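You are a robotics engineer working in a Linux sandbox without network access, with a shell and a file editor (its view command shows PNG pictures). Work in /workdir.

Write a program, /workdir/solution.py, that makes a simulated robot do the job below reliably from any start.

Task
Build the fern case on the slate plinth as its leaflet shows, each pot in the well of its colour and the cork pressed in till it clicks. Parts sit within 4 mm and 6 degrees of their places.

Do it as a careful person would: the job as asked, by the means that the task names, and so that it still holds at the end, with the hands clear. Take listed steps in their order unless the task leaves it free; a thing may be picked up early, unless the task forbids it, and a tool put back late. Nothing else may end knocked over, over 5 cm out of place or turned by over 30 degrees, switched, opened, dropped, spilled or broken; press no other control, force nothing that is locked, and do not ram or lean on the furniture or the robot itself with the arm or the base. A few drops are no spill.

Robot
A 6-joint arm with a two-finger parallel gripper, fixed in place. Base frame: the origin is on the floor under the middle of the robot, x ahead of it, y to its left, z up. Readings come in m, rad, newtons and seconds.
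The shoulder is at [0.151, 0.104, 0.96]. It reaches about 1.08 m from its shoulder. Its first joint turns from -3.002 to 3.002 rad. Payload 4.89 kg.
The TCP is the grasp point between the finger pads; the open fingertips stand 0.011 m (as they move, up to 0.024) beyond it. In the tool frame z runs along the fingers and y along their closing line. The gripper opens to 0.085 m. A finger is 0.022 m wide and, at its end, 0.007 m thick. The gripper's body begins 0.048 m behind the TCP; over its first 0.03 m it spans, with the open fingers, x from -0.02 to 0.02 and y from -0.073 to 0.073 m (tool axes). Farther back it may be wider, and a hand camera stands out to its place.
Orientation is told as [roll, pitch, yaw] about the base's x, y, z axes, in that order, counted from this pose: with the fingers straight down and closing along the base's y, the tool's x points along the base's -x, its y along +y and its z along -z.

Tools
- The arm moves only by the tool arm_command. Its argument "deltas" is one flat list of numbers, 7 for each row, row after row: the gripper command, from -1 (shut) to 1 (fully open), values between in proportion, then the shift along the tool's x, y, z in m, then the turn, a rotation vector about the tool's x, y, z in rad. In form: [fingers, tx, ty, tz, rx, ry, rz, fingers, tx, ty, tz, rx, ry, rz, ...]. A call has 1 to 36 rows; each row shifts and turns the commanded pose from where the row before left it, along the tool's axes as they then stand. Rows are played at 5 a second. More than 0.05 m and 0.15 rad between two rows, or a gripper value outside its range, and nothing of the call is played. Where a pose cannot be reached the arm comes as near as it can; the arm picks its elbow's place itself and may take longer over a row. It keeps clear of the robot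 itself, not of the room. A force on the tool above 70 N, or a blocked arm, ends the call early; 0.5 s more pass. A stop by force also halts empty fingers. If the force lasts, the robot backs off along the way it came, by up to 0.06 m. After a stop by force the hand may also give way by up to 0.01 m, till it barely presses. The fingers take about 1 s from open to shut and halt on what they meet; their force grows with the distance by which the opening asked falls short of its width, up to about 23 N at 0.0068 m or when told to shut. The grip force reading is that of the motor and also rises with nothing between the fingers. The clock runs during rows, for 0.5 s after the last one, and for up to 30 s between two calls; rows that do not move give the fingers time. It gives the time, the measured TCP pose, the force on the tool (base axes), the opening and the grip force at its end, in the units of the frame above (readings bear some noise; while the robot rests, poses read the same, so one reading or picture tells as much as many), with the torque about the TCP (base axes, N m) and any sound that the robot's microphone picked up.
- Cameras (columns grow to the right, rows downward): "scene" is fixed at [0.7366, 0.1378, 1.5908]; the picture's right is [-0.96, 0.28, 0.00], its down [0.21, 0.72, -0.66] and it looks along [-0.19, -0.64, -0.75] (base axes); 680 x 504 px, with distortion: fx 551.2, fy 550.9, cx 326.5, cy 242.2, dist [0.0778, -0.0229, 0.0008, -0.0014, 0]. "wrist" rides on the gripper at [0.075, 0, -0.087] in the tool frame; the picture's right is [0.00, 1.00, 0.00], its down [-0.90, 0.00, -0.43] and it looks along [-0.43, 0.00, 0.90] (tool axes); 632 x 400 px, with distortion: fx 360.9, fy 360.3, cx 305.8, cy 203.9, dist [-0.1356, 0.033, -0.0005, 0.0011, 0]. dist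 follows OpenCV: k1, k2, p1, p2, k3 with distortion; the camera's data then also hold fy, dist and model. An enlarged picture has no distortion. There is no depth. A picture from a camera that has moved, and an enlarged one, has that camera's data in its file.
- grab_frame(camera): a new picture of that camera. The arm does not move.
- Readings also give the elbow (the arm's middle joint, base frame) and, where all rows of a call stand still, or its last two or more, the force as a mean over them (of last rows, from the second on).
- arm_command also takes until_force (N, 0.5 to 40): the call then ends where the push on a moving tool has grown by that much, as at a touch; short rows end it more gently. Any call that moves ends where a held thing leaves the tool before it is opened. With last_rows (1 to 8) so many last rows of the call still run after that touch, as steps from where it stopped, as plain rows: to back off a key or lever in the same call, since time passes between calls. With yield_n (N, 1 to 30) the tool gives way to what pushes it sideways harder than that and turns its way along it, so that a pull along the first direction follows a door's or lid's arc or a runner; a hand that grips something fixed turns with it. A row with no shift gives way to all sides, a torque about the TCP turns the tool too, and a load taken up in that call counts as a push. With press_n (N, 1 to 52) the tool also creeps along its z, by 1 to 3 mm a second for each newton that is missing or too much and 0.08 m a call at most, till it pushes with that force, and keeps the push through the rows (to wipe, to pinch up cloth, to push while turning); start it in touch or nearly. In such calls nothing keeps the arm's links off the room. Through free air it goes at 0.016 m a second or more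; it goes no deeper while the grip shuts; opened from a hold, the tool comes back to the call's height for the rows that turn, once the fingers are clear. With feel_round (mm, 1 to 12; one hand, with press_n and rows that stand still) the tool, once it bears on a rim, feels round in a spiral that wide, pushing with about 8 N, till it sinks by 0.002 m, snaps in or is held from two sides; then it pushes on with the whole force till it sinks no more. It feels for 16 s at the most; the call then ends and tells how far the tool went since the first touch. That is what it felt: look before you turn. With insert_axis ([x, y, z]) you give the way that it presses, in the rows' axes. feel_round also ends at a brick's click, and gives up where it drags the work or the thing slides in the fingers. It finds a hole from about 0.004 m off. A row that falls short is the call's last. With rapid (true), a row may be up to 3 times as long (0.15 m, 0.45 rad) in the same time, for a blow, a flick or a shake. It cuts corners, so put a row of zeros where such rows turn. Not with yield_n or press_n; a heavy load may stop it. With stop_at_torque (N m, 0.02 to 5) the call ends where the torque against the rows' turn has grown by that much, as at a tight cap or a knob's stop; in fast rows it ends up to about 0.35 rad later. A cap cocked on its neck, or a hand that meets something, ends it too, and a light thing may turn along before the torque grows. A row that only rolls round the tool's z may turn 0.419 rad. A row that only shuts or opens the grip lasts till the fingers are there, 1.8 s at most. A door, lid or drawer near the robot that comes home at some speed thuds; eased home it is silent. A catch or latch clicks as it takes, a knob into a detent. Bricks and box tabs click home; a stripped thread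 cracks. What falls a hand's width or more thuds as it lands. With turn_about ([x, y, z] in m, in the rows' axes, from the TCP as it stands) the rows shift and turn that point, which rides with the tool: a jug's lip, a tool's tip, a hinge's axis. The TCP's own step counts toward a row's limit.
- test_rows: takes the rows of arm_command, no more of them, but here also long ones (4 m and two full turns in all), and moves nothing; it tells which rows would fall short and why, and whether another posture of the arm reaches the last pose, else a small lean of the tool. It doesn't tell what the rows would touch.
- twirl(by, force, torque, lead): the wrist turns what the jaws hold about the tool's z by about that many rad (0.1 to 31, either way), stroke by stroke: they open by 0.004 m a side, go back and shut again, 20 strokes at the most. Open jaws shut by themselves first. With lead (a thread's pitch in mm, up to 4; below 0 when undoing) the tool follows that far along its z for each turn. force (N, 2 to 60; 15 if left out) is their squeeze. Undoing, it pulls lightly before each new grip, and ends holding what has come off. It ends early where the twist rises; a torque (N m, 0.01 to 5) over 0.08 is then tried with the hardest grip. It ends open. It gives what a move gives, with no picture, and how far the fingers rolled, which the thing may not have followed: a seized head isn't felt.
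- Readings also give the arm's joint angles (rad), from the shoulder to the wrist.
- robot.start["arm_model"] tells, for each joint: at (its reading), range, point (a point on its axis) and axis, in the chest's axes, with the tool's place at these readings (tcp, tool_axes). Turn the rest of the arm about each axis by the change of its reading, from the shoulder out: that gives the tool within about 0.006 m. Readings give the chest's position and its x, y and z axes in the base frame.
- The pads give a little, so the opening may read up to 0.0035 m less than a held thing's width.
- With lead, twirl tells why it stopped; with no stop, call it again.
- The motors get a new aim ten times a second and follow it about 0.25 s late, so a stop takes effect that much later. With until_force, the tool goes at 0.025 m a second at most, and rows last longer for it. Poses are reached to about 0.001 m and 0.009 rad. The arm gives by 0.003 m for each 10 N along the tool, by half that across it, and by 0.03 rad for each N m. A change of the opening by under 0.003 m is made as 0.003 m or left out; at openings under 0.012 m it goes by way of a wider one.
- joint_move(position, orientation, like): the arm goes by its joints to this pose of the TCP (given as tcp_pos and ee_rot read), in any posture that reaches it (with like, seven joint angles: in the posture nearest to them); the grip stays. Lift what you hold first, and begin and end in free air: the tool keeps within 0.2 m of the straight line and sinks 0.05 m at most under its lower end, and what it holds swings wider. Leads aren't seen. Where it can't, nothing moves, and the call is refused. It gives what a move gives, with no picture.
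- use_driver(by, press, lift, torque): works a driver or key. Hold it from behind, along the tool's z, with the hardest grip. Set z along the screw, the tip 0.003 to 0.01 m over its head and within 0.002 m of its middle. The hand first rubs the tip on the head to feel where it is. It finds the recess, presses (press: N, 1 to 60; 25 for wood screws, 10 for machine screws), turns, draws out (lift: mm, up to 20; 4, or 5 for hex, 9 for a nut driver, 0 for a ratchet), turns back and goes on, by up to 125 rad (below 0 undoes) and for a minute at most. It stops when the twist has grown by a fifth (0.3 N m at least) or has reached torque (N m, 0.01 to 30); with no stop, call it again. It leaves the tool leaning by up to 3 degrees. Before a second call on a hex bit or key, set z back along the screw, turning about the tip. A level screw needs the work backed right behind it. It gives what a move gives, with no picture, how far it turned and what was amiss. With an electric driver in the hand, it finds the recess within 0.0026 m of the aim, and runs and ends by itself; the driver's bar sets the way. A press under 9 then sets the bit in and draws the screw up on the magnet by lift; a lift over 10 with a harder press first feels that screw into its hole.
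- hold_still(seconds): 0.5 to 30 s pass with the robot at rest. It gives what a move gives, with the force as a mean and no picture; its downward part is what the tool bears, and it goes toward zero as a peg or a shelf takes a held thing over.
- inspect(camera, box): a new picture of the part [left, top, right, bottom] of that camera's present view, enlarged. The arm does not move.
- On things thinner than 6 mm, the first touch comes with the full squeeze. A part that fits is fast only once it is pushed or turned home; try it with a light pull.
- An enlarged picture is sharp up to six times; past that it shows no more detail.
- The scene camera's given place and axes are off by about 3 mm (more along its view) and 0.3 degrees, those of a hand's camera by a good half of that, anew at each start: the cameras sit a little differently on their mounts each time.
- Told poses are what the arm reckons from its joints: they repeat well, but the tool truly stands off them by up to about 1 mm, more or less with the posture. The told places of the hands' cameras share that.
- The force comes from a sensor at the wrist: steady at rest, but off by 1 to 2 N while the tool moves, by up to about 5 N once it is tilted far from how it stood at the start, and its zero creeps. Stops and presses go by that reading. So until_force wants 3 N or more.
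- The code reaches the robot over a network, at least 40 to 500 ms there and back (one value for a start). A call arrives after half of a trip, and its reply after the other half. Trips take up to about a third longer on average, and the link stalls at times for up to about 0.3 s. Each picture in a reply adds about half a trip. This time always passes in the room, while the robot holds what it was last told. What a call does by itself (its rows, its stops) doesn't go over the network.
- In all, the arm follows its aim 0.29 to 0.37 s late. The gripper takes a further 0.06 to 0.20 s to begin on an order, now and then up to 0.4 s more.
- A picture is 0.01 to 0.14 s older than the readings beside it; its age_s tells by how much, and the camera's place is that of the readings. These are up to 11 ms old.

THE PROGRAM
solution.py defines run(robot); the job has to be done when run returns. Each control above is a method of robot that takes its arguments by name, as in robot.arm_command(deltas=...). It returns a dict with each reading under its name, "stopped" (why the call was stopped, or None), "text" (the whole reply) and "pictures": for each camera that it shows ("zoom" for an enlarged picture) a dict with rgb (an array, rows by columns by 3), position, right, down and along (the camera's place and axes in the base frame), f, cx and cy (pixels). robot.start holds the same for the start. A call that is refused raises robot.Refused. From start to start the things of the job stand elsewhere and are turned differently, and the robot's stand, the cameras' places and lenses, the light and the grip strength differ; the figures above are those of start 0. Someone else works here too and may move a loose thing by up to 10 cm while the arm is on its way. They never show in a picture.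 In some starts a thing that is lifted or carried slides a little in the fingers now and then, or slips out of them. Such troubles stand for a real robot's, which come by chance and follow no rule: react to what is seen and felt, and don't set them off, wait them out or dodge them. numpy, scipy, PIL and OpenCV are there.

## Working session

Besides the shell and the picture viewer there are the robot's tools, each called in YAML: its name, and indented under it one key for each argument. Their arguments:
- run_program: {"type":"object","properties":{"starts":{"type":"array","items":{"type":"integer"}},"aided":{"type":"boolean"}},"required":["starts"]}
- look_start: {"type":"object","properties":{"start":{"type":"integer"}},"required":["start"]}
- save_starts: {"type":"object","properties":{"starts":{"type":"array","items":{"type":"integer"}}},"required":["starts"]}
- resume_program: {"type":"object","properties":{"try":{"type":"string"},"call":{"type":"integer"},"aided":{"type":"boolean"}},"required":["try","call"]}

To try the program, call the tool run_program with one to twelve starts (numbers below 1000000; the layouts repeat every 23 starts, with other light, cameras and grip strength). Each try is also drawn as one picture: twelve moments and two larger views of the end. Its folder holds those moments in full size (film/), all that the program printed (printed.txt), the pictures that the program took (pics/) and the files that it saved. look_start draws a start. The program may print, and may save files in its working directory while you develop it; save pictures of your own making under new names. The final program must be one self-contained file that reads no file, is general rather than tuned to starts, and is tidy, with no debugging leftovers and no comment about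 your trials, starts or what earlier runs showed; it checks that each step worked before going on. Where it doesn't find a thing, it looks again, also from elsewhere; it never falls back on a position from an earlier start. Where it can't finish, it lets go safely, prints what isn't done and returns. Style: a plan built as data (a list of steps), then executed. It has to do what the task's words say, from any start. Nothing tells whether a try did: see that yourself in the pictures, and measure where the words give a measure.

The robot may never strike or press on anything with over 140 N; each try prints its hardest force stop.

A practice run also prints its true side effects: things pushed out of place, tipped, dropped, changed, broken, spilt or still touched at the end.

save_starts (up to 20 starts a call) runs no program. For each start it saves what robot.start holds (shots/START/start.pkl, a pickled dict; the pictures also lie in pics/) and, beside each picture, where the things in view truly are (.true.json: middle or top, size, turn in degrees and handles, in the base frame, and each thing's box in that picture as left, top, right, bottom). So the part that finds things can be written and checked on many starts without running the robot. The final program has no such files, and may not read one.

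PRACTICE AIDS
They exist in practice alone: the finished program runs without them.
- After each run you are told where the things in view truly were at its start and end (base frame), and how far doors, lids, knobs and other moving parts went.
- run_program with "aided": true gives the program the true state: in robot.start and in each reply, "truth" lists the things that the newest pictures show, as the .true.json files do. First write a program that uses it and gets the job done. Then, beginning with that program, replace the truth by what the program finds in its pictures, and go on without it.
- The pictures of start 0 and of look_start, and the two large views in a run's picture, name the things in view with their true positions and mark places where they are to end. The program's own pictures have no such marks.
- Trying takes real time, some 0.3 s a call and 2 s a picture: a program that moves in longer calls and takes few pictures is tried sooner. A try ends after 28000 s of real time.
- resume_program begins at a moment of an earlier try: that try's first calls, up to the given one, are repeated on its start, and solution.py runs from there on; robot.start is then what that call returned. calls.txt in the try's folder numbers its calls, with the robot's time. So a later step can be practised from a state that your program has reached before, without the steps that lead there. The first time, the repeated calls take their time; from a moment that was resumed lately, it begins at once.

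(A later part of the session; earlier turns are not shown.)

```bash
cd /workdir && tail -22 runs/020_start121/log.txt | cut -c1-200; tail -3 runs/020_start121/printed.txt; for s in 116 102; do grep -B9 "SETBACK in pick" runs/020_start$s/log.txt | grep -E "choose +[aD]|> pick|SETB| c[0-9]+ arm|measure_w" | grep -A3 -B2 "> pick" | cut -c1-175; done; grep "stock cork" runs/020_start102/log.txt | tail -1
```

```text
   fit260 sightings POST.blank x1 v[221, 222, 224, 226, 228, 229, 231, 233] (7.65 11.23 0.00 | 0.00 0.00 -0.30) sup 0.22 n 709
   fit261 sightings POST.blank x1 v[221, 222, 224, 226, 228, 229, 231, 233] (5.80 -4.21 0.00 | 0.00 0.00 3.58) sup 0.20 n 858
   fit262 sightings POST.blank x1 v[221, 222, 224, 226, 228, 229, 231, 233] (-0.74 -1.97 0.00 | 0.00 0.00 12.01) sup 0.15 n 889
   cand262 POST col 0.23 sup 0.22 n 709 at 0.5465 -0.3230 0.8181 yaw -54.3
   fit263 sightings POST.blank x1 v[221, 222, 224, 226, 228, 229, 231, 233] (0.38 0.92 0.00 | 0.00 0.00 4.60) sup 0.19 n 576
   fit264 sightings POST.blank x1 v[221, 222, 224, 226, 228, 229, 231, 233] (0.80 0.56 0.00 | 0.00 0.00 -10.24) sup 0.19 n 572
   fit265 sightings POST.blank x1 v[221, 222, 224, 226, 228, 229, 231, 233] (-0.72 -3.92 0.00 | 0.00 0.00 -1.73) sup 0.19 n 564
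   fit266 sightings POST.blank x1 v[221, 222, 224, 226, 228, 229, 231, 233] (0.41 -9.64 0.00 | 0.00 0.00 -7.07) sup 0.19 n 583
   fit267 sightings POST.blank x1 v[221, 222, 224, 226, 228, 229, 231, 233] (0.27 1.00 0.00 | 0.00 0.00 20.83) sup 0.19 n 575
   cand267 POST col 0.22 sup 0.19 n 572 at 0.3986 -0.4357 0.8181 yaw -172.2
   fit268 sightings POST.blank x1 v[221, 222, 224, 226, 228, 229, 231, 233] (2.08 2.72 0.00 | 0.00 0.00 8.28) sup 0.10 n 911
   fit269 sightings POST.blank x1 v[221, 222, 224, 226, 228, 229, 231, 233] (2.01 2.36 0.00 | 0.00 0.00 0.81) sup 0.12 n 924
   fit270 sightings POST.blank x1 v[221, 222, 224, 226, 228, 229, 231, 233] (1.39 -0.68 0.00 | 0.00 0.00 -2.81) sup 0.16 n 906
   fit271 sightings POST.blank x1 v[221, 222, 224, 226, 228, 229, 231, 233] (7.44 -0.23 0.00 | 0.00 0.00 -5.95) sup 0.20 n 930
   fit272 sightings POST.blank x1 v[221, 222, 224, 226, 228, 229, 231, 233] (-2.08 -3.76 0.00 | 0.00 0.00 6.59) sup 0.13 n 902
   cand272 POST col 0.22 sup 0.20 n 930 at 0.5283 -0.3615 0.8181 yaw -131.9
   fit273 sightings POST.blank x1 v[221, 222, 224, 226, 228, 229, 231, 233] (3.90 -8.24 0.00 | 0.00 0.00 2.40) sup 0.16 n 461
   fit274 sightings POST.blank x1 v[221, 222, 224, 226, 228, 229, 231, 233] (5.54 -8.39 0.00 | 0.00 0.00 -1.35) sup 0.18 n 493
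   fit275 sightings POST.blank x1 v[221, 222, 224, 226, 228, 229, 231, 233] (4.95 -9.31 0.00 | 0.00 0.00 1.22) sup 0.15 n 493
   fit276 sightings POST.blank x1 v[221, 222, 224, 226, 228, 229, 231, 233] (-1.73 0.45 0.00 | 0.00 0.00 -1.66) sup 0.11 n 465
   fit277 sightings POST.blank x1 v[221, 222, 224, 226, 228, 229, 231, 233] (5.11 -1.40 0.00 | 0.00 0.00 -1.55) sup 0.13 n 455
   cand277 POST col 0.20 sup 0.18 n 493 at 0.3584 -0.4416 0.8181 yaw -163.4
nerve plant pot: it slipped out of the fingers
moss pot: it slipped out of the fingers
front left post: it slipped out of the fingers
 c359 arm n5 {'until_force': 6.0} t726 p[0.2687, -0.4959, 0.8163] r[0.004, 1.047, 2.234] F[-2.5, 0.2, 2.9] T[0.2, 0.12, 0.22] w0.0281  
   fit425 measure_waiting POST.blank x1 v[360] (0.15 -0.21 0.00 | 0.00 0.00 -0.03) sup 0.66 n 80
> pick 
 c361 arm n10 {'until_force': 6.0} t728 p[0.2688, -0.4959, 0.8163] r[0.004, 1.047, 2.234] F[-2.5, -0.1, 2.9] T[0.23, 0.12, 0.24] w0.0281  
  SETBACK in pick the fingers met something on their way down
 c380 arm n36  t770 p[0.3935, -0.4175, 0.9873] r[-0.003, 0.787, -3.08] F[-1.2, 0.6, 1.0] T[-0.09, 0.09, -0.02] w0.0848  
--
 c385 arm n5 {'until_force': 6.0} t783 p[0.269, -0.4968, 0.8171] r[0.004, 1.049, 2.241] F[-2.1, 0.7, 3.2] T[0.19, 0.17, 0.15] w0.0284  
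   fit436 measure_waiting POST.blank x1 v[386] (-0.17 0.12 0.00 | 0.00 0.00 -0.08) sup 0.67 n 80
> pick 
 c387 arm n11 {'until_force': 6.0} t784 p[0.269, -0.4968, 0.8162] r[0.004, 1.049, 2.241] F[-2.2, 0.7, 3.4] T[0.21, 0.19, 0.17] w0.0284  
  SETBACK in pick the fingers met something on their way down
 c80 arm n4 {'until_force': 6.0} t153 p[0.2024, -0.5018, 0.808] r[-0.001, -0.864, -1.602] F[-1.0, -2.4, -0.5] T[0.08, -0.16, 0.11] w0.0472  
   fit138 measure_waiting TALL_POT x1 v[81] (0.22 0.08 0.00 | 0.00 0.05 0.07) sup 0.93 n 74
> pick 
 c82 arm n9 {'until_force': 6.0} t156 p[0.2029, -0.5014, 0.7726] r[-0.002, -0.866, -1.602] F[-1.1, -2.0, -0.3] T[0.07, -0.14, 0.11] w0.0472  
  SETBACK in pick the fingers met something on their way down
  = choose  az 180 lean 40 hold 0 0 15 cost 7.8
--
 c157 arm n4 {'until_force': 6.0} t299 p[0.4242, -0.297, 0.8075] r[0.0, -0.866, -0.646] F[-1.2, -2.5, -1.7] T[0.07, -0.34, 0.3] w0.0468  
   fit203 measure_waiting TALL_POT x1 v[158] (-0.30 0.23 0.00 | 0.00 0.21 -0.04) sup 0.87 n 74
> pick 
 c159 arm n9 {'until_force': 6.0} t301 p[0.4238, -0.297, 0.7843] r[0.0, -0.869, -0.642] F[-0.7, -3.0, -1.7] T[0.1, -0.28, 0.29] w0.0468  
  SETBACK in pick the fingers met something on their way down
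  = choose  az 0 lean -30 hold 0 0 15 cost 8.1
--
 c181 arm n4 {'until_force': 6.0} t345 p[0.4237, -0.2963, 0.8342] r[0.006, 1.058, 2.506] F[-0.5, -3.1, -3.5] T[-0.14, -0.47, 0.33] w0.0468  
   fit219 measure_waiting TALL_POT x1 v[182] (0.32 -0.05 0.00 | 0.00 0.01 0.04) sup 0.77 n 122
> pick 
 c183 arm n11 {'until_force': 6.0} t346 p[0.4238, -0.2962, 0.8342] r[0.004, 1.058, 2.506] F[-0.6, -2.7, -3.2] T[-0.15, -0.44, 0.3] w0.0468  
  SETBACK in pick the fingers met something on their way down
      stock cork 0.7545 -0.1664 0.7537 yaw 146.9 tilt 88
```

```bash
cd /workdir; ls; ls parts; wc -l parts/*; cat solution.py; cat hooks.py; cat exp.py
```

```text
__pycache__
devlib.py
dv.py
exp.py
fv.py
hooks.py
meas.py
mont.py
parts
pics
rm.py
runs
shots
solution.py
start0
sub.py
sv.py
tmp
a_base.py
b_shapes.py
c_arm.py
d_vision.py
e_detect.py
f_plan.py
g_find.py
h_job.py
  125 parts/a_base.py
  194 parts/b_shapes.py
  181 parts/c_arm.py
  291 parts/d_vision.py
  146 parts/e_detect.py
  350 parts/f_plan.py
   96 parts/g_find.py
  424 parts/h_job.py
 1807 total
import sys, glob, pickle
for _f in sorted(glob.glob('/workdir/parts/[a-z]_*.py'))+['/workdir/hooks.py']: exec(compile(open(_f).read(),_f,'exec'))
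# dev only: logging wrappers, executed after the parts
import os, time, traceback
LOG=open('log.txt','w')
def log(*a): print(*a,file=LOG,flush=True)
def show(T): return '(%.2f %.2f %.2f | %.2f %.2f %.2f)'%(*(T[:3,3]*1000),*np.degrees(turn_of(T)))
SN={id(v):k for k,v in list(globals().items()) if isinstance(v,Shape)}; SN[id(POST.blank)]='POST.blank'
_fit=fit; NF=[0]; CALL=[0]
def fit(items,views,spread,pivot,hiders=()):
    f=_fit(items,views,spread,pivot,hiders); NF[0]+=1; fr=sys._getframe(1)
    while fr.f_code.co_name in('<listcomp>','<genexpr>','measure','<lambda>'): fr=fr.f_back
    who=fr.f_code.co_name
    if who!='find': log('   fit%03d %s %s x%d v%s %s sup %.2f n %d'%(NF[0],who,SN.get(id(items[-1][0])),len(items),[getattr(v,'n',0) for v in views],show(inverse(pivot)@f.motion@pivot),f.support,f.count))
    pickle.dump(dict(items=[(SN.get(id(s)),p) for s,p in items],views=[(getattr(v,'n',0),getattr(v,'cam',''),v.place,[(s.corners,p) for s,p in v.hiders]) for v in views],spread=spread,pivot=pivot,hiders=[(s.corners,p) for s,p in hiders],motion=f.motion,tag=NF[0]),FITS); FITS.flush()
    return f
FITS=open('fits.pkl','wb'); REPLIES=open('replies.pkl','wb')
_look=Cameras.look
def look(self,camera,points=None):
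    v=_look(self,camera,points); v.n=CALL[0]; v.cam=camera; return v
Cameras.look=look
def note(self,*w):
    if len(w)==4:
        P=w[2].motion@w[3]; log('   cand%03d %s col %.2f sup %.2f n %d at %.4f %.4f %.4f yaw %.1f'%(NF[0],SN.get(id(w[0])),w[1],w[2].support,w[2].count,*apply(P,w[0].middle),yaw_of(P)/DEG))
    elif not isinstance(w[0],Shape): log('   note',*w)
Finder.note=note
def bare(r):
    r=dict(r); r['pictures']={c:{k:v for k,v in p.items() if k!='rgb'} for c,p in r.get('pictures',{}).items()}; return r
class Spy:
    def __init__(s,robot): s._r=robot; s.start=robot.start; s.Refused=robot.Refused; pickle.dump(('start',{},bare(robot.start)),REPLIES)
    def __getattr__(s,name):
        f=getattr(s._r,name)
        def g(**k):
            r=f(**k); CALL[0]+=1; pickle.dump((name,k,bare(r)),REPLIES); REPLIES.flush()
            if name not in('inspect','grab_frame'):
                log(' c%d %s n%d %s t%.0f p%s r%s F%s T%s w%.4f %s %s'%(CALL[0],name[:3],len(k.get('deltas',[]))//7,{a:b for a,b in k.items() if a!='deltas'} or '',r['t'],r['tcp_pos'],r['ee_rot'],r['force'],r['ft_torque'],r['grip_width'],(r['stopped'] or '')[:60],r.get('heard','')))
            return r
        return g
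def traced(cls,name,after=None):
    f=getattr(cls,name)
    def g(self,*a,**k):
        log('>',name,*[getattr(x,'label','') for x in a])
        try: r=f(self,*a,**k)
        except Setback as e: log('  SETBACK in',name,e); raise
        if after: log('  =',name,after(self,r,*a))
        return r
    setattr(cls,name,g)
for _n in ('carry_out','pick','release','put_back','recover','survey','press_home'): traced(Builder,_n)
traced(Builder,'calibrate',lambda s,r:'plinth %s mount %s walls %s'%(show(s.room.plinth.place),show(inverse(s.cameras.told_mount)@s.cameras.mount),[(round(math.degrees(math.atan2(n[1],n[0]))),round(float(x),2)) for n,x in s.room.walls]))
traced(Builder,'take_stock',lambda s,r:''.join('\n      stock %s %.4f %.4f %.4f yaw %.1f tilt %.0f'%(t.kind.name,*t.middle,yaw_of(t.place)/DEG,tilt_of(t.place)/DEG) for t in s.room.waiting()))
_parts=Finder.parts; NS=[0]
def parts(self):
    NS[0]+=1; r=self.room; KI={id(k):k.name for k in PARTS_LIST}
    pickle.dump(dict(views=[(v.n,v.cam,v.place,[(s.corners,p) for s,p in v.hiders]) for v in self.chart.views],centre=self.chart.corner+self.chart.cell*(self.chart.count-1)/2,table=r.table,outline=r.outline,walls=r.walls,things=[(t.kind.name if t.kind else SN[id(t.shape)],t.place,t.kind.rests.index(t.rest) if t.kind else 0,t.step and t.step.label,t.seat) for t in r.things],stands=[(SN[id(t.shape)],t.place) for t in r.stands]),open('stock%d.pkl'%NS[0],'wb'))
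    _parts(self)
Finder.parts=parts
traced(Builder,'set_down',lambda s,r,*a:'above %.1f'%(s.above*1e3))
traced(Builder,'choose',lambda s,m,*a:'%s az %.0f lean %.0f hold %.0f %.0f %.0f cost %.1f'%('DETOUR' if m.is_detour else '',m.grip.azimuth/DEG,m.grip.lean/DEG,m.grip.across,m.grip.along,m.grip.floor,m.cost))
traced(Builder,'measure_held',lambda s,r,*a:'grip %s goal %s'%(show(inverse(s.move.grip.hold)@s.move.grip.tool@s.held@s.move.grip.hold),show(inverse(s.move.goal)@s.move.thing.place)))
traced(Builder,'line_up',lambda s,r,*a:np.abs(s.off).max(0).round(5)*1e3)
traced(Builder,'check_seated',lambda s,r,t:'%s %.1f mm %.1f deg'%(show(inverse(s.room.plinth.place@t.seat)@t.place),s.off[0]*1e3,s.off[1]/DEG))
_run=run
def run(robot):
    try: _run(Spy(robot))
    except Exception: log(traceback.format_exc()); raise
if os.path.exists('/workdir/exp.py'): exec(compile(open('/workdir/exp.py').read(),'exp.py','exec'))
# dev experiment: let pots, the cork and one post fall once during the real job
_pick=Builder.pick; DONE=set(); SPOT=[]
def pick(self,move):
    _pick(self,move); k=move.thing.kind; a=self.arm
    rng=np.random.default_rng(int(abs(a.robot.start['pictures']['scene']['position'][0])*1e6)+len(DONE))
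    if k in DONE or k not in (*POTS,VENT_CORK,CORNER_POST): return
    DONE.add(k)
    if k is FERN: SPOT.append(between(move.thing.home,self.room.plinth.place,0)); SPOT[0][:2,3]=min((p for p in (self.room.plinth.place[:2,3]+[x,y] for x in np.arange(-.3,.3,.01) for y in np.arange(-.3,.3,.01)) if cv2.pointPolygonTest(self.room.outline,tuple(p),True)>0.1 and np.linalg.norm(p)<0.85),key=lambda p:-np.linalg.norm(self.room.cloud(*[t for t in self.room.things if t.kind in POTS])[::20,:2]-p,axis=1).min())
    if k is CORNER_POST:
        self.travel(self.aim(pose(*SPOT[0][:2,3],self.room.table+0.012,yaw_of(move.thing.place))@twist(turn=(0.12*rng.choice([-1,1]),0.12*rng.choice([-1,1]),0))))
        a.fingers(0.085); self.arm.follow(self.upright_path(a.aim,0,0.1))
    else:
        self.rise(rng.uniform(0.01,0.04))
        if k is VENT_CORK or rng.random()<0.7:
            a.follow([min((self.reachable(a.aim@twist(turn=(0,x,0))) for x in (-.55,.55)),key=lambda T:T[0,2]+T[1,2])]); a.fingers(0.07)
        a.command=2*(a.opening+0.008)/0.085-1; a.play([np.r_[0,0,-0.004,0,0,0]]*4); a.aim=a.tool
        self.arm.follow(self.upright_path(a.aim,0,0.04))
    a.fingers(0); log('DROPPED',k.name); self.track()
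Builder.pick=pick
```

```bash
cd /workdir; cat parts/a_base.py parts/b_shapes.py parts/c_arm.py
```

```text
"""Builds the fern case on its slate plinth, in the order of its leaflet.

The parts are found by colour in a survey of the table and then measured by fitting their
edges in enlarged pictures. Each part is measured again in the fingers, lined up with its
place, lowered under a force guard and looked at once more after it is let go.
Lengths are in metres, angles in radians, and poses are 4 x 4 matrices.
"""
import contextlib
import functools
import itertools
import math
from dataclasses import dataclass, replace

import cv2
import numpy as np
from scipy.optimize import least_squares
from scipy.spatial import ConvexHull
from scipy.spatial.transform import Rotation

MM = 0.001
DEG = math.pi / 180
QUARTER = math.pi / 2
UP = np.array([0.0, 0.0, 1.0])
FINGERS_DOWN = np.diag([-1.0, 1.0, -1.0, 1.0])


class Setback(Exception):
    """An attempt failed in a way that another attempt may mend."""


class Stuck(Exception):
    """The job can't go on."""


# ------------------------------------------------------------------------------- poses

def unit(vector):
    return np.asarray(vector, float) / np.linalg.norm(vector)


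def wrap(angle, period=2 * math.pi):
    return (angle + period / 2) % period - period / 2


def twist(shift=(0, 0, 0), turn=(0, 0, 0)):
    matrix = np.eye(4)
    matrix[:3, :3] = Rotation.from_rotvec(turn).as_matrix()
    matrix[:3, 3] = shift
    return matrix


def pose(x=0.0, y=0.0, z=0.0, yaw=0.0):
    return twist((x, y, z), (0, 0, yaw))


def inverse(matrix):
    return np.linalg.inv(matrix)


def apply(matrix, points):
    return np.asarray(points, float) @ matrix[:3, :3].T + matrix[:3, 3]


def shifted(matrix, shift):
    return twist(shift) @ matrix


def raised(matrix, height):
    return shifted(matrix, height * UP)


def turned(matrix, turn, about):
    """The pose turned by a rotation vector of the base frame about a point."""
    return twist(about, turn) @ shifted(matrix, -np.asarray(about))


def turn_of(matrix):
    return Rotation.from_matrix(matrix[:3, :3]).as_rotvec()


def yaw_of(matrix):
    """The turn about the vertical that is left when the tilt is taken out."""
    return math.atan2(matrix[1, 0] - matrix[0, 1], matrix[0, 0] + matrix[1, 1])


def tilt_of(matrix):
    return math.acos(np.clip(matrix[2, 2], -1, 1))


def heading_of(matrix):
    """The direction in which a tilted pose's z axis points."""
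    return math.atan2(matrix[1, 2], matrix[0, 2])


def is_lying(matrix):
    return tilt_of(matrix) > QUARTER / 2


def gap(a, b):
    """Distance and angle between two poses."""
    return np.linalg.norm(a[:3, 3] - b[:3, 3]), np.linalg.norm(turn_of(inverse(a) @ b))


def between(a, b, share):
    result = a @ twist(turn=share * turn_of(inverse(a) @ b))
    result[:3, 3] = a[:3, 3] + share * (b[:3, 3] - a[:3, 3])
    return result


def frame_of(position, axes):
    """The pose whose x, y and z axes are nearest to the three given directions."""
    matrix = twist(position)
    matrix[:3, :3] = Rotation.from_matrix(np.transpose(axes)).as_matrix()
    return matrix


def pointing(position, direction):
    """A pose whose z axis runs along a direction."""
    z = unit(direction)
    x = unit(np.cross(np.eye(3)[np.argmin(np.abs(z))], z))
    matrix = np.eye(4)
    matrix[:3] = np.transpose([x, np.cross(z, x), z, position])
    return matrix


# ------------------------------------------------- shapes (their measures are millimetres)

class Solid:
    """A convex body, given by its corners."""

    def __init__(self, corners):
        self.corners = np.array(corners, float) * MM
        self.hull = ConvexHull(self.corners)
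        self.planes = np.unique(self.hull.equations.round(7), axis=0)

    def heights(self, points):
        return points @ self.planes[:, :3].T + self.planes[:, 3]

    def distance(self, points):
        return self.heights(points).max(axis=-1)

    def hides(self, points, eye, margin):
        """Whether each line of sight passes through the body, grown by a margin."""
        start = self.heights(points) - margin
        slope = self.heights(eye) - margin - start
        slope[slope == 0] = 1e-12
        crossing = -start / slope
        return np.where(slope < 0, crossing, 0).max(axis=1) < np.where(slope > 0, crossing, 1).min(axis=1)

    def skin(self, spacing):
        """Points all over the surface, about one to each cell of a grid."""
        points = [self.corners]
        for triangle in self.corners[self.hull.simplices]:
            count = math.ceil(np.ptp(triangle, axis=0).max() / spacing * 2)
            a, b = np.triu_indices(count + 1)
            points.append(np.c_[a, b - a, count - b] @ triangle / count)
        points = np.vstack(points)
        return points[np.unique(np.round(points / spacing), axis=0, return_index=True)[1]]


def block(x, y, z):
    """A box; a single number stands for the range from minus to plus that number."""
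    return Solid(list(itertools.product(*[(-side, side) if np.isscalar(side) else side for side in (x, y, z)])))


def circle(radius, z, centre=(0, 0), count=24):
    angles = np.arange(count) * 2 * math.pi / count
    return np.c_[centre[0] + radius * np.cos(angles), centre[1] + radius * np.sin(angles), np.full(count, z)]


def lattice(x, y, z):
    return np.array(list(itertools.product(x, y, z)), float)


def band(half, z):
    """Points along the sides of a square."""
    along = np.linspace(-0.7, 0.7, 5) * half
    return np.vstack([lattice(along, (-half, half), [z]), lattice((-half, half), along, [z])])


def square(half, z, centre=(0, 0)):
    return np.array([(centre[0] + half * x, centre[1] + half * y, z) for x, y in CORNERS])


def drum(low_radius, low, high_radius, high):
    return Solid(np.vstack([circle(low_radius, low, count=12), circle(high_radius, high, count=12)]))


def bars(outer, inner, z):
    """The four sides of a square ring."""
    return [solid for side in ((inner, outer), (-outer, -inner))
            for solid in (block(side, outer, z), block(outer, side, z))]


def line(a, b):
    """Samples of an edge, each a point and its direction."""
    a, b = np.array(a, float), np.array(b, float)
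    count = max(2, round(math.sqrt(np.linalg.norm(b - a)) * 1.5))
    shares = (np.arange(count)[:, None] + 1) / (count + 1)
    return np.c_[(a + shares * (b - a)) * MM, np.tile(unit(b - a), (count, 1))]


def loop(corners):
    return np.vstack([line(a, b) for a, b in zip(corners, np.roll(corners, -1, axis=0))])


def ring(radius, z, centre=(0, 0)):
    count = round(9 * math.sqrt(radius))
    return np.c_[circle(radius, z, centre, count) * MM, circle(1, 0, count=count) @ pose(yaw=QUARTER)[:3, :3].T]


def uprights(corners, low, high):
    return np.vstack([line((x, y, low), (x, y, high)) for x, y, *_ in corners])


def prism(half, low, high):
    return np.vstack([loop(square(half, low)), loop(square(half, high)), uprights(square(half, 0), low, high)])


class Shape:
    """A thing as the cameras see it and as the hand has to avoid it; z is 0 at its foot.

    Solids hide what lies behind them and glass doesn't. Drums are round bodies, whose
    outline depends on the point of view. A turn by the period leaves the shape the same.
    A blank is the shape without the details that tell its four sides apart.
    """

    def __init__(self, solids=(), edges=(), drums=(), glass=(), period=0.0, blank=None, spacing=6 * MM):
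        self.solids = [*solids, *(drum(*measures) for measures in drums)]
        self.fixed_edges, self.drums, self.period, self.blank = list(edges), drums, period, blank
        self.cloud = np.vstack([solid.skin(spacing) for solid in (*self.solids, *glass)])
        self.low, self.high = self.cloud.min(axis=0), self.cloud.max(axis=0)
        self.middle = (self.low + self.high) / 2
        shares = np.array([share for share in itertools.product((-1, -0.5, 0, 0.5, 1), repeat=3)
                           if np.count_nonzero(np.abs(share) == 1) == 2])
        self.halo = self.middle + shares * (self.high - self.middle + 8 * MM)

    def edges(self, eye):
        """The samples of the edges that the shape itself doesn't hide from an eye."""
        edges = list(self.fixed_edges)
        for low_radius, low, high_radius, high in self.drums:
            radius = low_radius + (high_radius - low_radius) * (eye[2] / MM - low) / (high - low)
            cosine = radius * MM / max(math.hypot(*eye[:2]), MM)
            if abs(cosine) < 0.9:
                for angle in math.atan2(eye[1], eye[0]) + np.array([-1, 1]) * math.acos(cosine):
                    way = np.array([math.cos(angle), math.sin(angle)])
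                    edges.append(line((*low_radius * way, low), (*high_radius * way, high)))
        edges = np.vstack(edges)
        for solid in self.solids:
            edges = edges[~solid.hides(edges[:, :3], eye, -0.15 * MM)]
        return edges


CORNERS = ((-1, -1), (1, -1), (1, 1), (-1, 1))
SOCKETS = [(60 * x, 60 * y) for x, y in CORNERS]
WELLS = [(0, -25), (-25, 21), (25, 21)]
PLINTH_TOP, WELL_DEPTH, TENON, POST_BODY, PIN = 30.5, 10, 17, 111.6, 12
POST_TOP = TENON + POST_BODY
FRAME_THICKNESS, SPIGOT, ROOF_TOP, SHANK, CORK_TOP, POT_TOP, PANE_TOP = 16, 8, 80, 10, 25.7, 42.1, 110
STAND_TOP, STAND_FLOOR = 26, 8

PLINTH = Shape(
    [block(80, 80, (0, PLINTH_TOP - 1))],
    [loop(square(80, PLINTH_TOP)), *(loop(square(6.75, PLINTH_TOP - 0.9, socket)) for socket in SOCKETS)],
    period=2 * math.pi)


def post(section, **traits):
    return Shape(
        [block(9, 9, (TENON, POST_TOP)), block(6.5, 6.5, (0, TENON))],
        [loop([(x, y, POST_TOP) for x, y in section]), uprights(section, TENON, POST_TOP),
         loop(square(9, TENON)), loop(square(6.5, 0)), uprights(square(6.5, 0), 0, TENON),
         ring(1.5, POST_TOP + PIN)],
        drums=[(3.5, POST_TOP, 1.5, POST_TOP + PIN)], **traits)


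POST = post([(-9, -9), (9, -9), (9, -2.15), (4.2, -2.15), (4.2, 2.15), (9, 2.15),
             (9, 9), (2.15, 9), (2.15, 4.2), (-2.15, 4.2), (-2.15, 9), (-9, 9)],
            period=2 * math.pi, blank=post(9 * np.array(CORNERS)))

PANE_OUTLINE = [(-52, 0), (52, 0), (55, 3), (55, 107), (52, 110), (-52, 110), (-55, 107), (-55, 3)]
PANE = Shape(
    [block((48, 55), 1.5, (3, 107)), block((-55, -48), 1.5, (3, 107)),
     block(52, 1.5, (0, 7)), block(52, 1.5, (103, 110))],
    [*(loop([(x, y, z) for x, z in outline]) for y in (-1.5, 1.5)
       for outline in (PANE_OUTLINE, [(-48, 7), (48, 7), (48, 103), (-48, 103)])),
     *(line((x, -1.5, z), (x, 1.5, z)) for x, z in PANE_OUTLINE)],
    glass=[block(48, 1.5, (7, 103))], period=math.pi)

FRAME = Shape(
    bars(71, 47.8, (1.2, FRAME_THICKNESS - 1.2)),
    [prism(71, 0, FRAME_THICKNESS), loop(square(47.8, FRAME_THICKNESS - 1.2)), loop(square(47.8, 1.2)),
     *(ring(4.05, FRAME_THICKNESS - 1.2, socket) for socket in SOCKETS)],
    period=QUARTER)

ROOF = Shape(
    bars(71.9, 43.2, (SPIGOT, SPIGOT + 2.6)),
    [loop(square(71.9, SPIGOT)), loop(square(71.9, SPIGOT + 2.6)), loop(square(43.2, SPIGOT + 2.6)),
     ring(15, ROOF_TOP), ring(9.2, ROOF_TOP)],
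    drums=[(15, ROOF_TOP - 11, 15, ROOF_TOP), (17.3, ROOF_TOP - 19, 15.3, ROOF_TOP - 11)],
    glass=[Solid([*square(72, SPIGOT + 2.6), *square(11, ROOF_TOP - 22)]), block(47, 47, (0, SPIGOT))],
    period=QUARTER)

CORK = Shape(
    edges=[ring(12, CORK_TOP), ring(13, CORK_TOP - 1.2), ring(12.6, SHANK), ring(6.8, 0)],
    drums=[(12.7, SHANK, 13, CORK_TOP - 1.2), (7.6, 1, 7.8, SHANK)], spacing=4 * MM)

TALL_POT, LOW_POT = (Shape(
    [drum(8, POT_TOP, 17, POT_TOP + 10), drum(17, POT_TOP + 10, 14, plant_top)],
    [ring(18.5, POT_TOP), ring(16.2, POT_TOP + 0.3), ring(18.5, POT_TOP - 11), ring(13.9, 1.2)],
    drums=[(18.5, POT_TOP - 11, 18.5, POT_TOP), (13.9, 1.2, 16.9, POT_TOP - 11)], spacing=5 * MM)
    for plant_top in (76, 58))

POST_STAND = Shape([block(28, 28, (0, STAND_TOP))])
PANE_STAND = Shape([block(68, 22, (0, STAND_TOP))])
LEAFLET = Shape([block(210, 2, (0, 300))], [loop([(-210, -2, 0), (210, -2, 0), (210, -2, 300), (-210, -2, 300)])],
                period=2 * math.pi, spacing=12 * MM)


# --------------------------------------------------------------------------------- arm

FULL_OPENING = 85 * MM
REACH_MARGIN = 8 * MM
ROLL_LIMIT = 2.9
MAX_ROWS = 36


def fingertip(opening):
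    """How far the fingertips stand beyond the TCP."""
    return 11 * MM + math.sqrt(0.0571 ** 2 - (0.0375 - (FULL_OPENING - opening) / 2) ** 2) - 0.043


@functools.lru_cache(maxsize=None)
def finger_solids(millimetres):
    """The pads, then the rest of the fingers, in the tool's frame at an opening."""
    inner, tip = millimetres / 2, fingertip(millimetres * MM) / MM
    outlines = [
        [(11, inner, tip), (11, inner + 7, tip), (11, inner + 14, tip - 8), (11, inner + 14, tip - 38),
         (11, inner, tip - 38)],
        [(13, inner + 14, tip - 20), (19.5, inner + 32, tip - 40), (19.5, inner + 32, tip - 55),
         (19.5, inner + 2, tip - 55), (19.5, inner + 2, tip - 38)],
        [(19.5, inner + 32, tip - 50), (19.5, inner + 2, tip - 50), (19.5, 0, -72), (19.5, 0, -100),
         (19.5, 68, -100), (19.5, 68, -75)]]
    return [Solid([(x * front, y * side, z) for x, y, z in outline for front in (-1, 1)])
            for outline in outlines for side in (-1, 1)]


HAND_BODY = [drum(46, -300, 44, -70), block((-64, -30), 22, (-145, -80)), block((35, 98), 18, (-125, -76))]
WRIST_LINK, SIDE_LINK, FOREARM = drum(46, -60, 46, 100), drum(48, -190, 48, 55), drum(48, -40, 62, 392)


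class Linkage:
    """What the arm reaches in its present posture, from the robot's own arm model."""

    def __init__(self, start):
        model = start["arm_model"]
        point = np.array(model["point"]) + start["chest position"]
        side = np.array(model["axis"][1])
        tcp = np.array(model["tcp"]) + start["chest position"]
        along = np.array(model["tool_axes"][2])

        def in_plane(vector):
            return np.linalg.norm(vector - (vector @ side) * side)

        self.base = point[0]
        self.upper_arm, self.forearm = in_plane(point[3] - point[1]), in_plane(point[4] - point[3])
        self.hand = (tcp - point[5]) @ along
        centre = tcp - self.hand * along
        self.offset = (centre - self.base) @ side
        self.wrist = in_plane(centre - point[4])

    def bearing(self, point):
        """The angle of the first joint that brings the wrist's centre over a point."""
        x, y = point[:2] - self.base[:2]
        return math.atan2(y, x) - math.asin(min(1.0, self.offset / math.hypot(x, y)))

    def joints(self, tool):
        """The wrist's centre, its two axes, and the way from the shoulder to the forearm's end."""
        centre = tool[:3, 3] - self.hand * tool[:3, 2]
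        bearing = self.bearing(centre)
        side = np.array([-math.sin(bearing), math.cos(bearing), 0.0])
        outward = unit(np.cross(tool[:3, 2], side))
        return centre, side, outward, centre - self.wrist * outward - self.offset * side - self.base

    def is_awry(self, tool):
        """Whether the hand leans too far, above all sideways, where the wrist's joints fall in line."""
        return tilt_of(tool @ FINGERS_DOWN) > 71 * DEG or abs(self.joints(tool)[1] @ tool[:3, 2]) > math.sin(56 * DEG)

    def slack(self, tool):
        """How much reach is left at a pose of the tool."""
        return self.upper_arm + self.forearm - np.linalg.norm(self.joints(tool)[3])

    def roll(self, tool):
        """The angle of the last joint."""
        outward = self.joints(tool)[2]
        return math.atan2(tool[:3, 0] @ np.cross(outward, tool[:3, 2]), -tool[:3, 0] @ outward)

    def bodies(self, tool):
        """The hand's body and the arm as far as the elbow, as solids with their poses."""
        centre, side, outward, stretch = self.joints(tool)
        length = np.linalg.norm(stretch)
        cosine = (length ** 2 + self.forearm ** 2 - self.upper_arm ** 2) / (2 * length * self.forearm)
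        back = twist(turn=side * math.acos(min(1.0, cosine)))[:3, :3] @ -stretch
        return [*((solid, tool) for solid in HAND_BODY),
                (WRIST_LINK, pointing(centre, -outward)),
                (SIDE_LINK, pointing(centre - self.wrist * outward, side)),
                (FOREARM, pointing(self.base + stretch, back))]

    def within_reach(self, tool, pivot, margin=REACH_MARGIN):
        """The pose leant towards the robot about a point, just as far as the reach asks."""
        if self.slack(tool) >= margin:
            return tool
        axis = np.cross(unit((pivot - self.base) * [1, 1, 0]), UP)
        low, high = 0.0, 1.0
        for _ in range(12):
            lean = (low + high) / 2
            if self.slack(turned(tool, lean * axis, pivot)) >= margin:
                high = lean
            else:
                low = lean
        return turned(tool, high * axis, pivot)

    def swing(self, a, b, carried, shares):
        """Poses between two that tilt a carried frame no more than it is at their ends.

        They roll the way round that the last joint allows.
        """
        def parts(tool):
            frame = tool @ carried
            heading = self.bearing(tool[:3, 3] - self.hand * tool[:3, 2]) - self.roll(tool)
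            yaw = yaw_of(frame)
            facing = yaw + yaw_of(inverse(carried) @ FINGERS_DOWN)
            yaw += heading + wrap(facing - heading) - facing
            return np.r_[frame[:3, 3], turn_of(pose(yaw=-yaw) @ frame), yaw]

        mixes = [(1 - share) * parts(a) + share * parts(b) for share in shares]
        return [pose(*mix[:3], mix[6]) @ twist(turn=mix[3:6]) @ inverse(carried) for mix in mixes]


class Arm:
    """Moves the tool and keeps its latest readings, and the aim that the next rows start from."""

    def __init__(self, robot):
        self.robot = robot
        self.linkage = Linkage(robot.start)
        self.command, self.clicked = 1.0, False
        self.read(robot.start)
        self.aim, self.sightings = self.tool, 0

    def read(self, reply):
        self.reply = reply
        self.tool = twist(reply["tcp_pos"], Rotation.from_euler("xyz", reply["ee_rot"]).as_rotvec())
        self.tool = self.tool @ FINGERS_DOWN
        self.opening = reply["grip_width"]
        self.clicked |= any(word in str(reply.get("heard")) for word in ("snap", "click"))

    def locate(self, tool):
        """Takes in the tool's exact pose, which scatters about the aim with the joints' friction."""
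        self.sightings += 1
        self.tool, self.aim = tool, between(self.aim, tool, 1 / min(self.sightings, 3))

    def play(self, rows, **options):
        """Plays rows of shift and turn; tells why they were stopped, if they were."""
        for first in range(0, len(rows), MAX_ROWS):
            deltas = [float(value) for row in rows[first:first + MAX_ROWS]
                      for value in (self.command, *row)]
            self.read(self.robot.arm_command(deltas=deltas, **options))
            if self.reply["stopped"]:
                return self.reply["stopped"]
        return None

    def follow(self, poses, step=40 * MM, pause=1, **options):
        """Takes the tool through the poses in rows of a given length, then pauses for some rows."""
        rows, last = [], self.aim
        for target in poses:
            distance, angle = gap(last, target)
            count = max(1, math.ceil(max(distance / step, angle / 0.14) - 0.01))
            origin = last
            for index in range(1, count + 1):
                ahead = between(origin, target, index / count)
                delta = inverse(last) @ ahead
                rows.append(np.r_[delta[:3, 3], turn_of(delta)])
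                last = ahead
        stopped = self.play(rows + [np.zeros(6)] * pause, **options)
        if stopped or gap(last, self.aim)[0] > 40 * MM:
            self.sightings = 0
        self.aim = self.tool if stopped else last
        return stopped

    def run_up(self, target, pivot):
        """A way to a nearby pose that takes up the joints' friction the same way each time."""
        axes = pose(yaw=self.linkage.bearing(target[:3, 3]))
        start = shifted(turned(target, apply(axes, (0.03, 0, -0.03)), pivot), apply(axes, (0, 2.5 * MM, 9 * MM)))
        return [between(start, target, share) for share in (0, 0.1, 0.5, 0.85, 1)]

    def fingers(self, opening):
        self.command = float(np.clip(2 * opening / FULL_OPENING - 1, -1, 1))
        self.play([np.zeros(6)])
```

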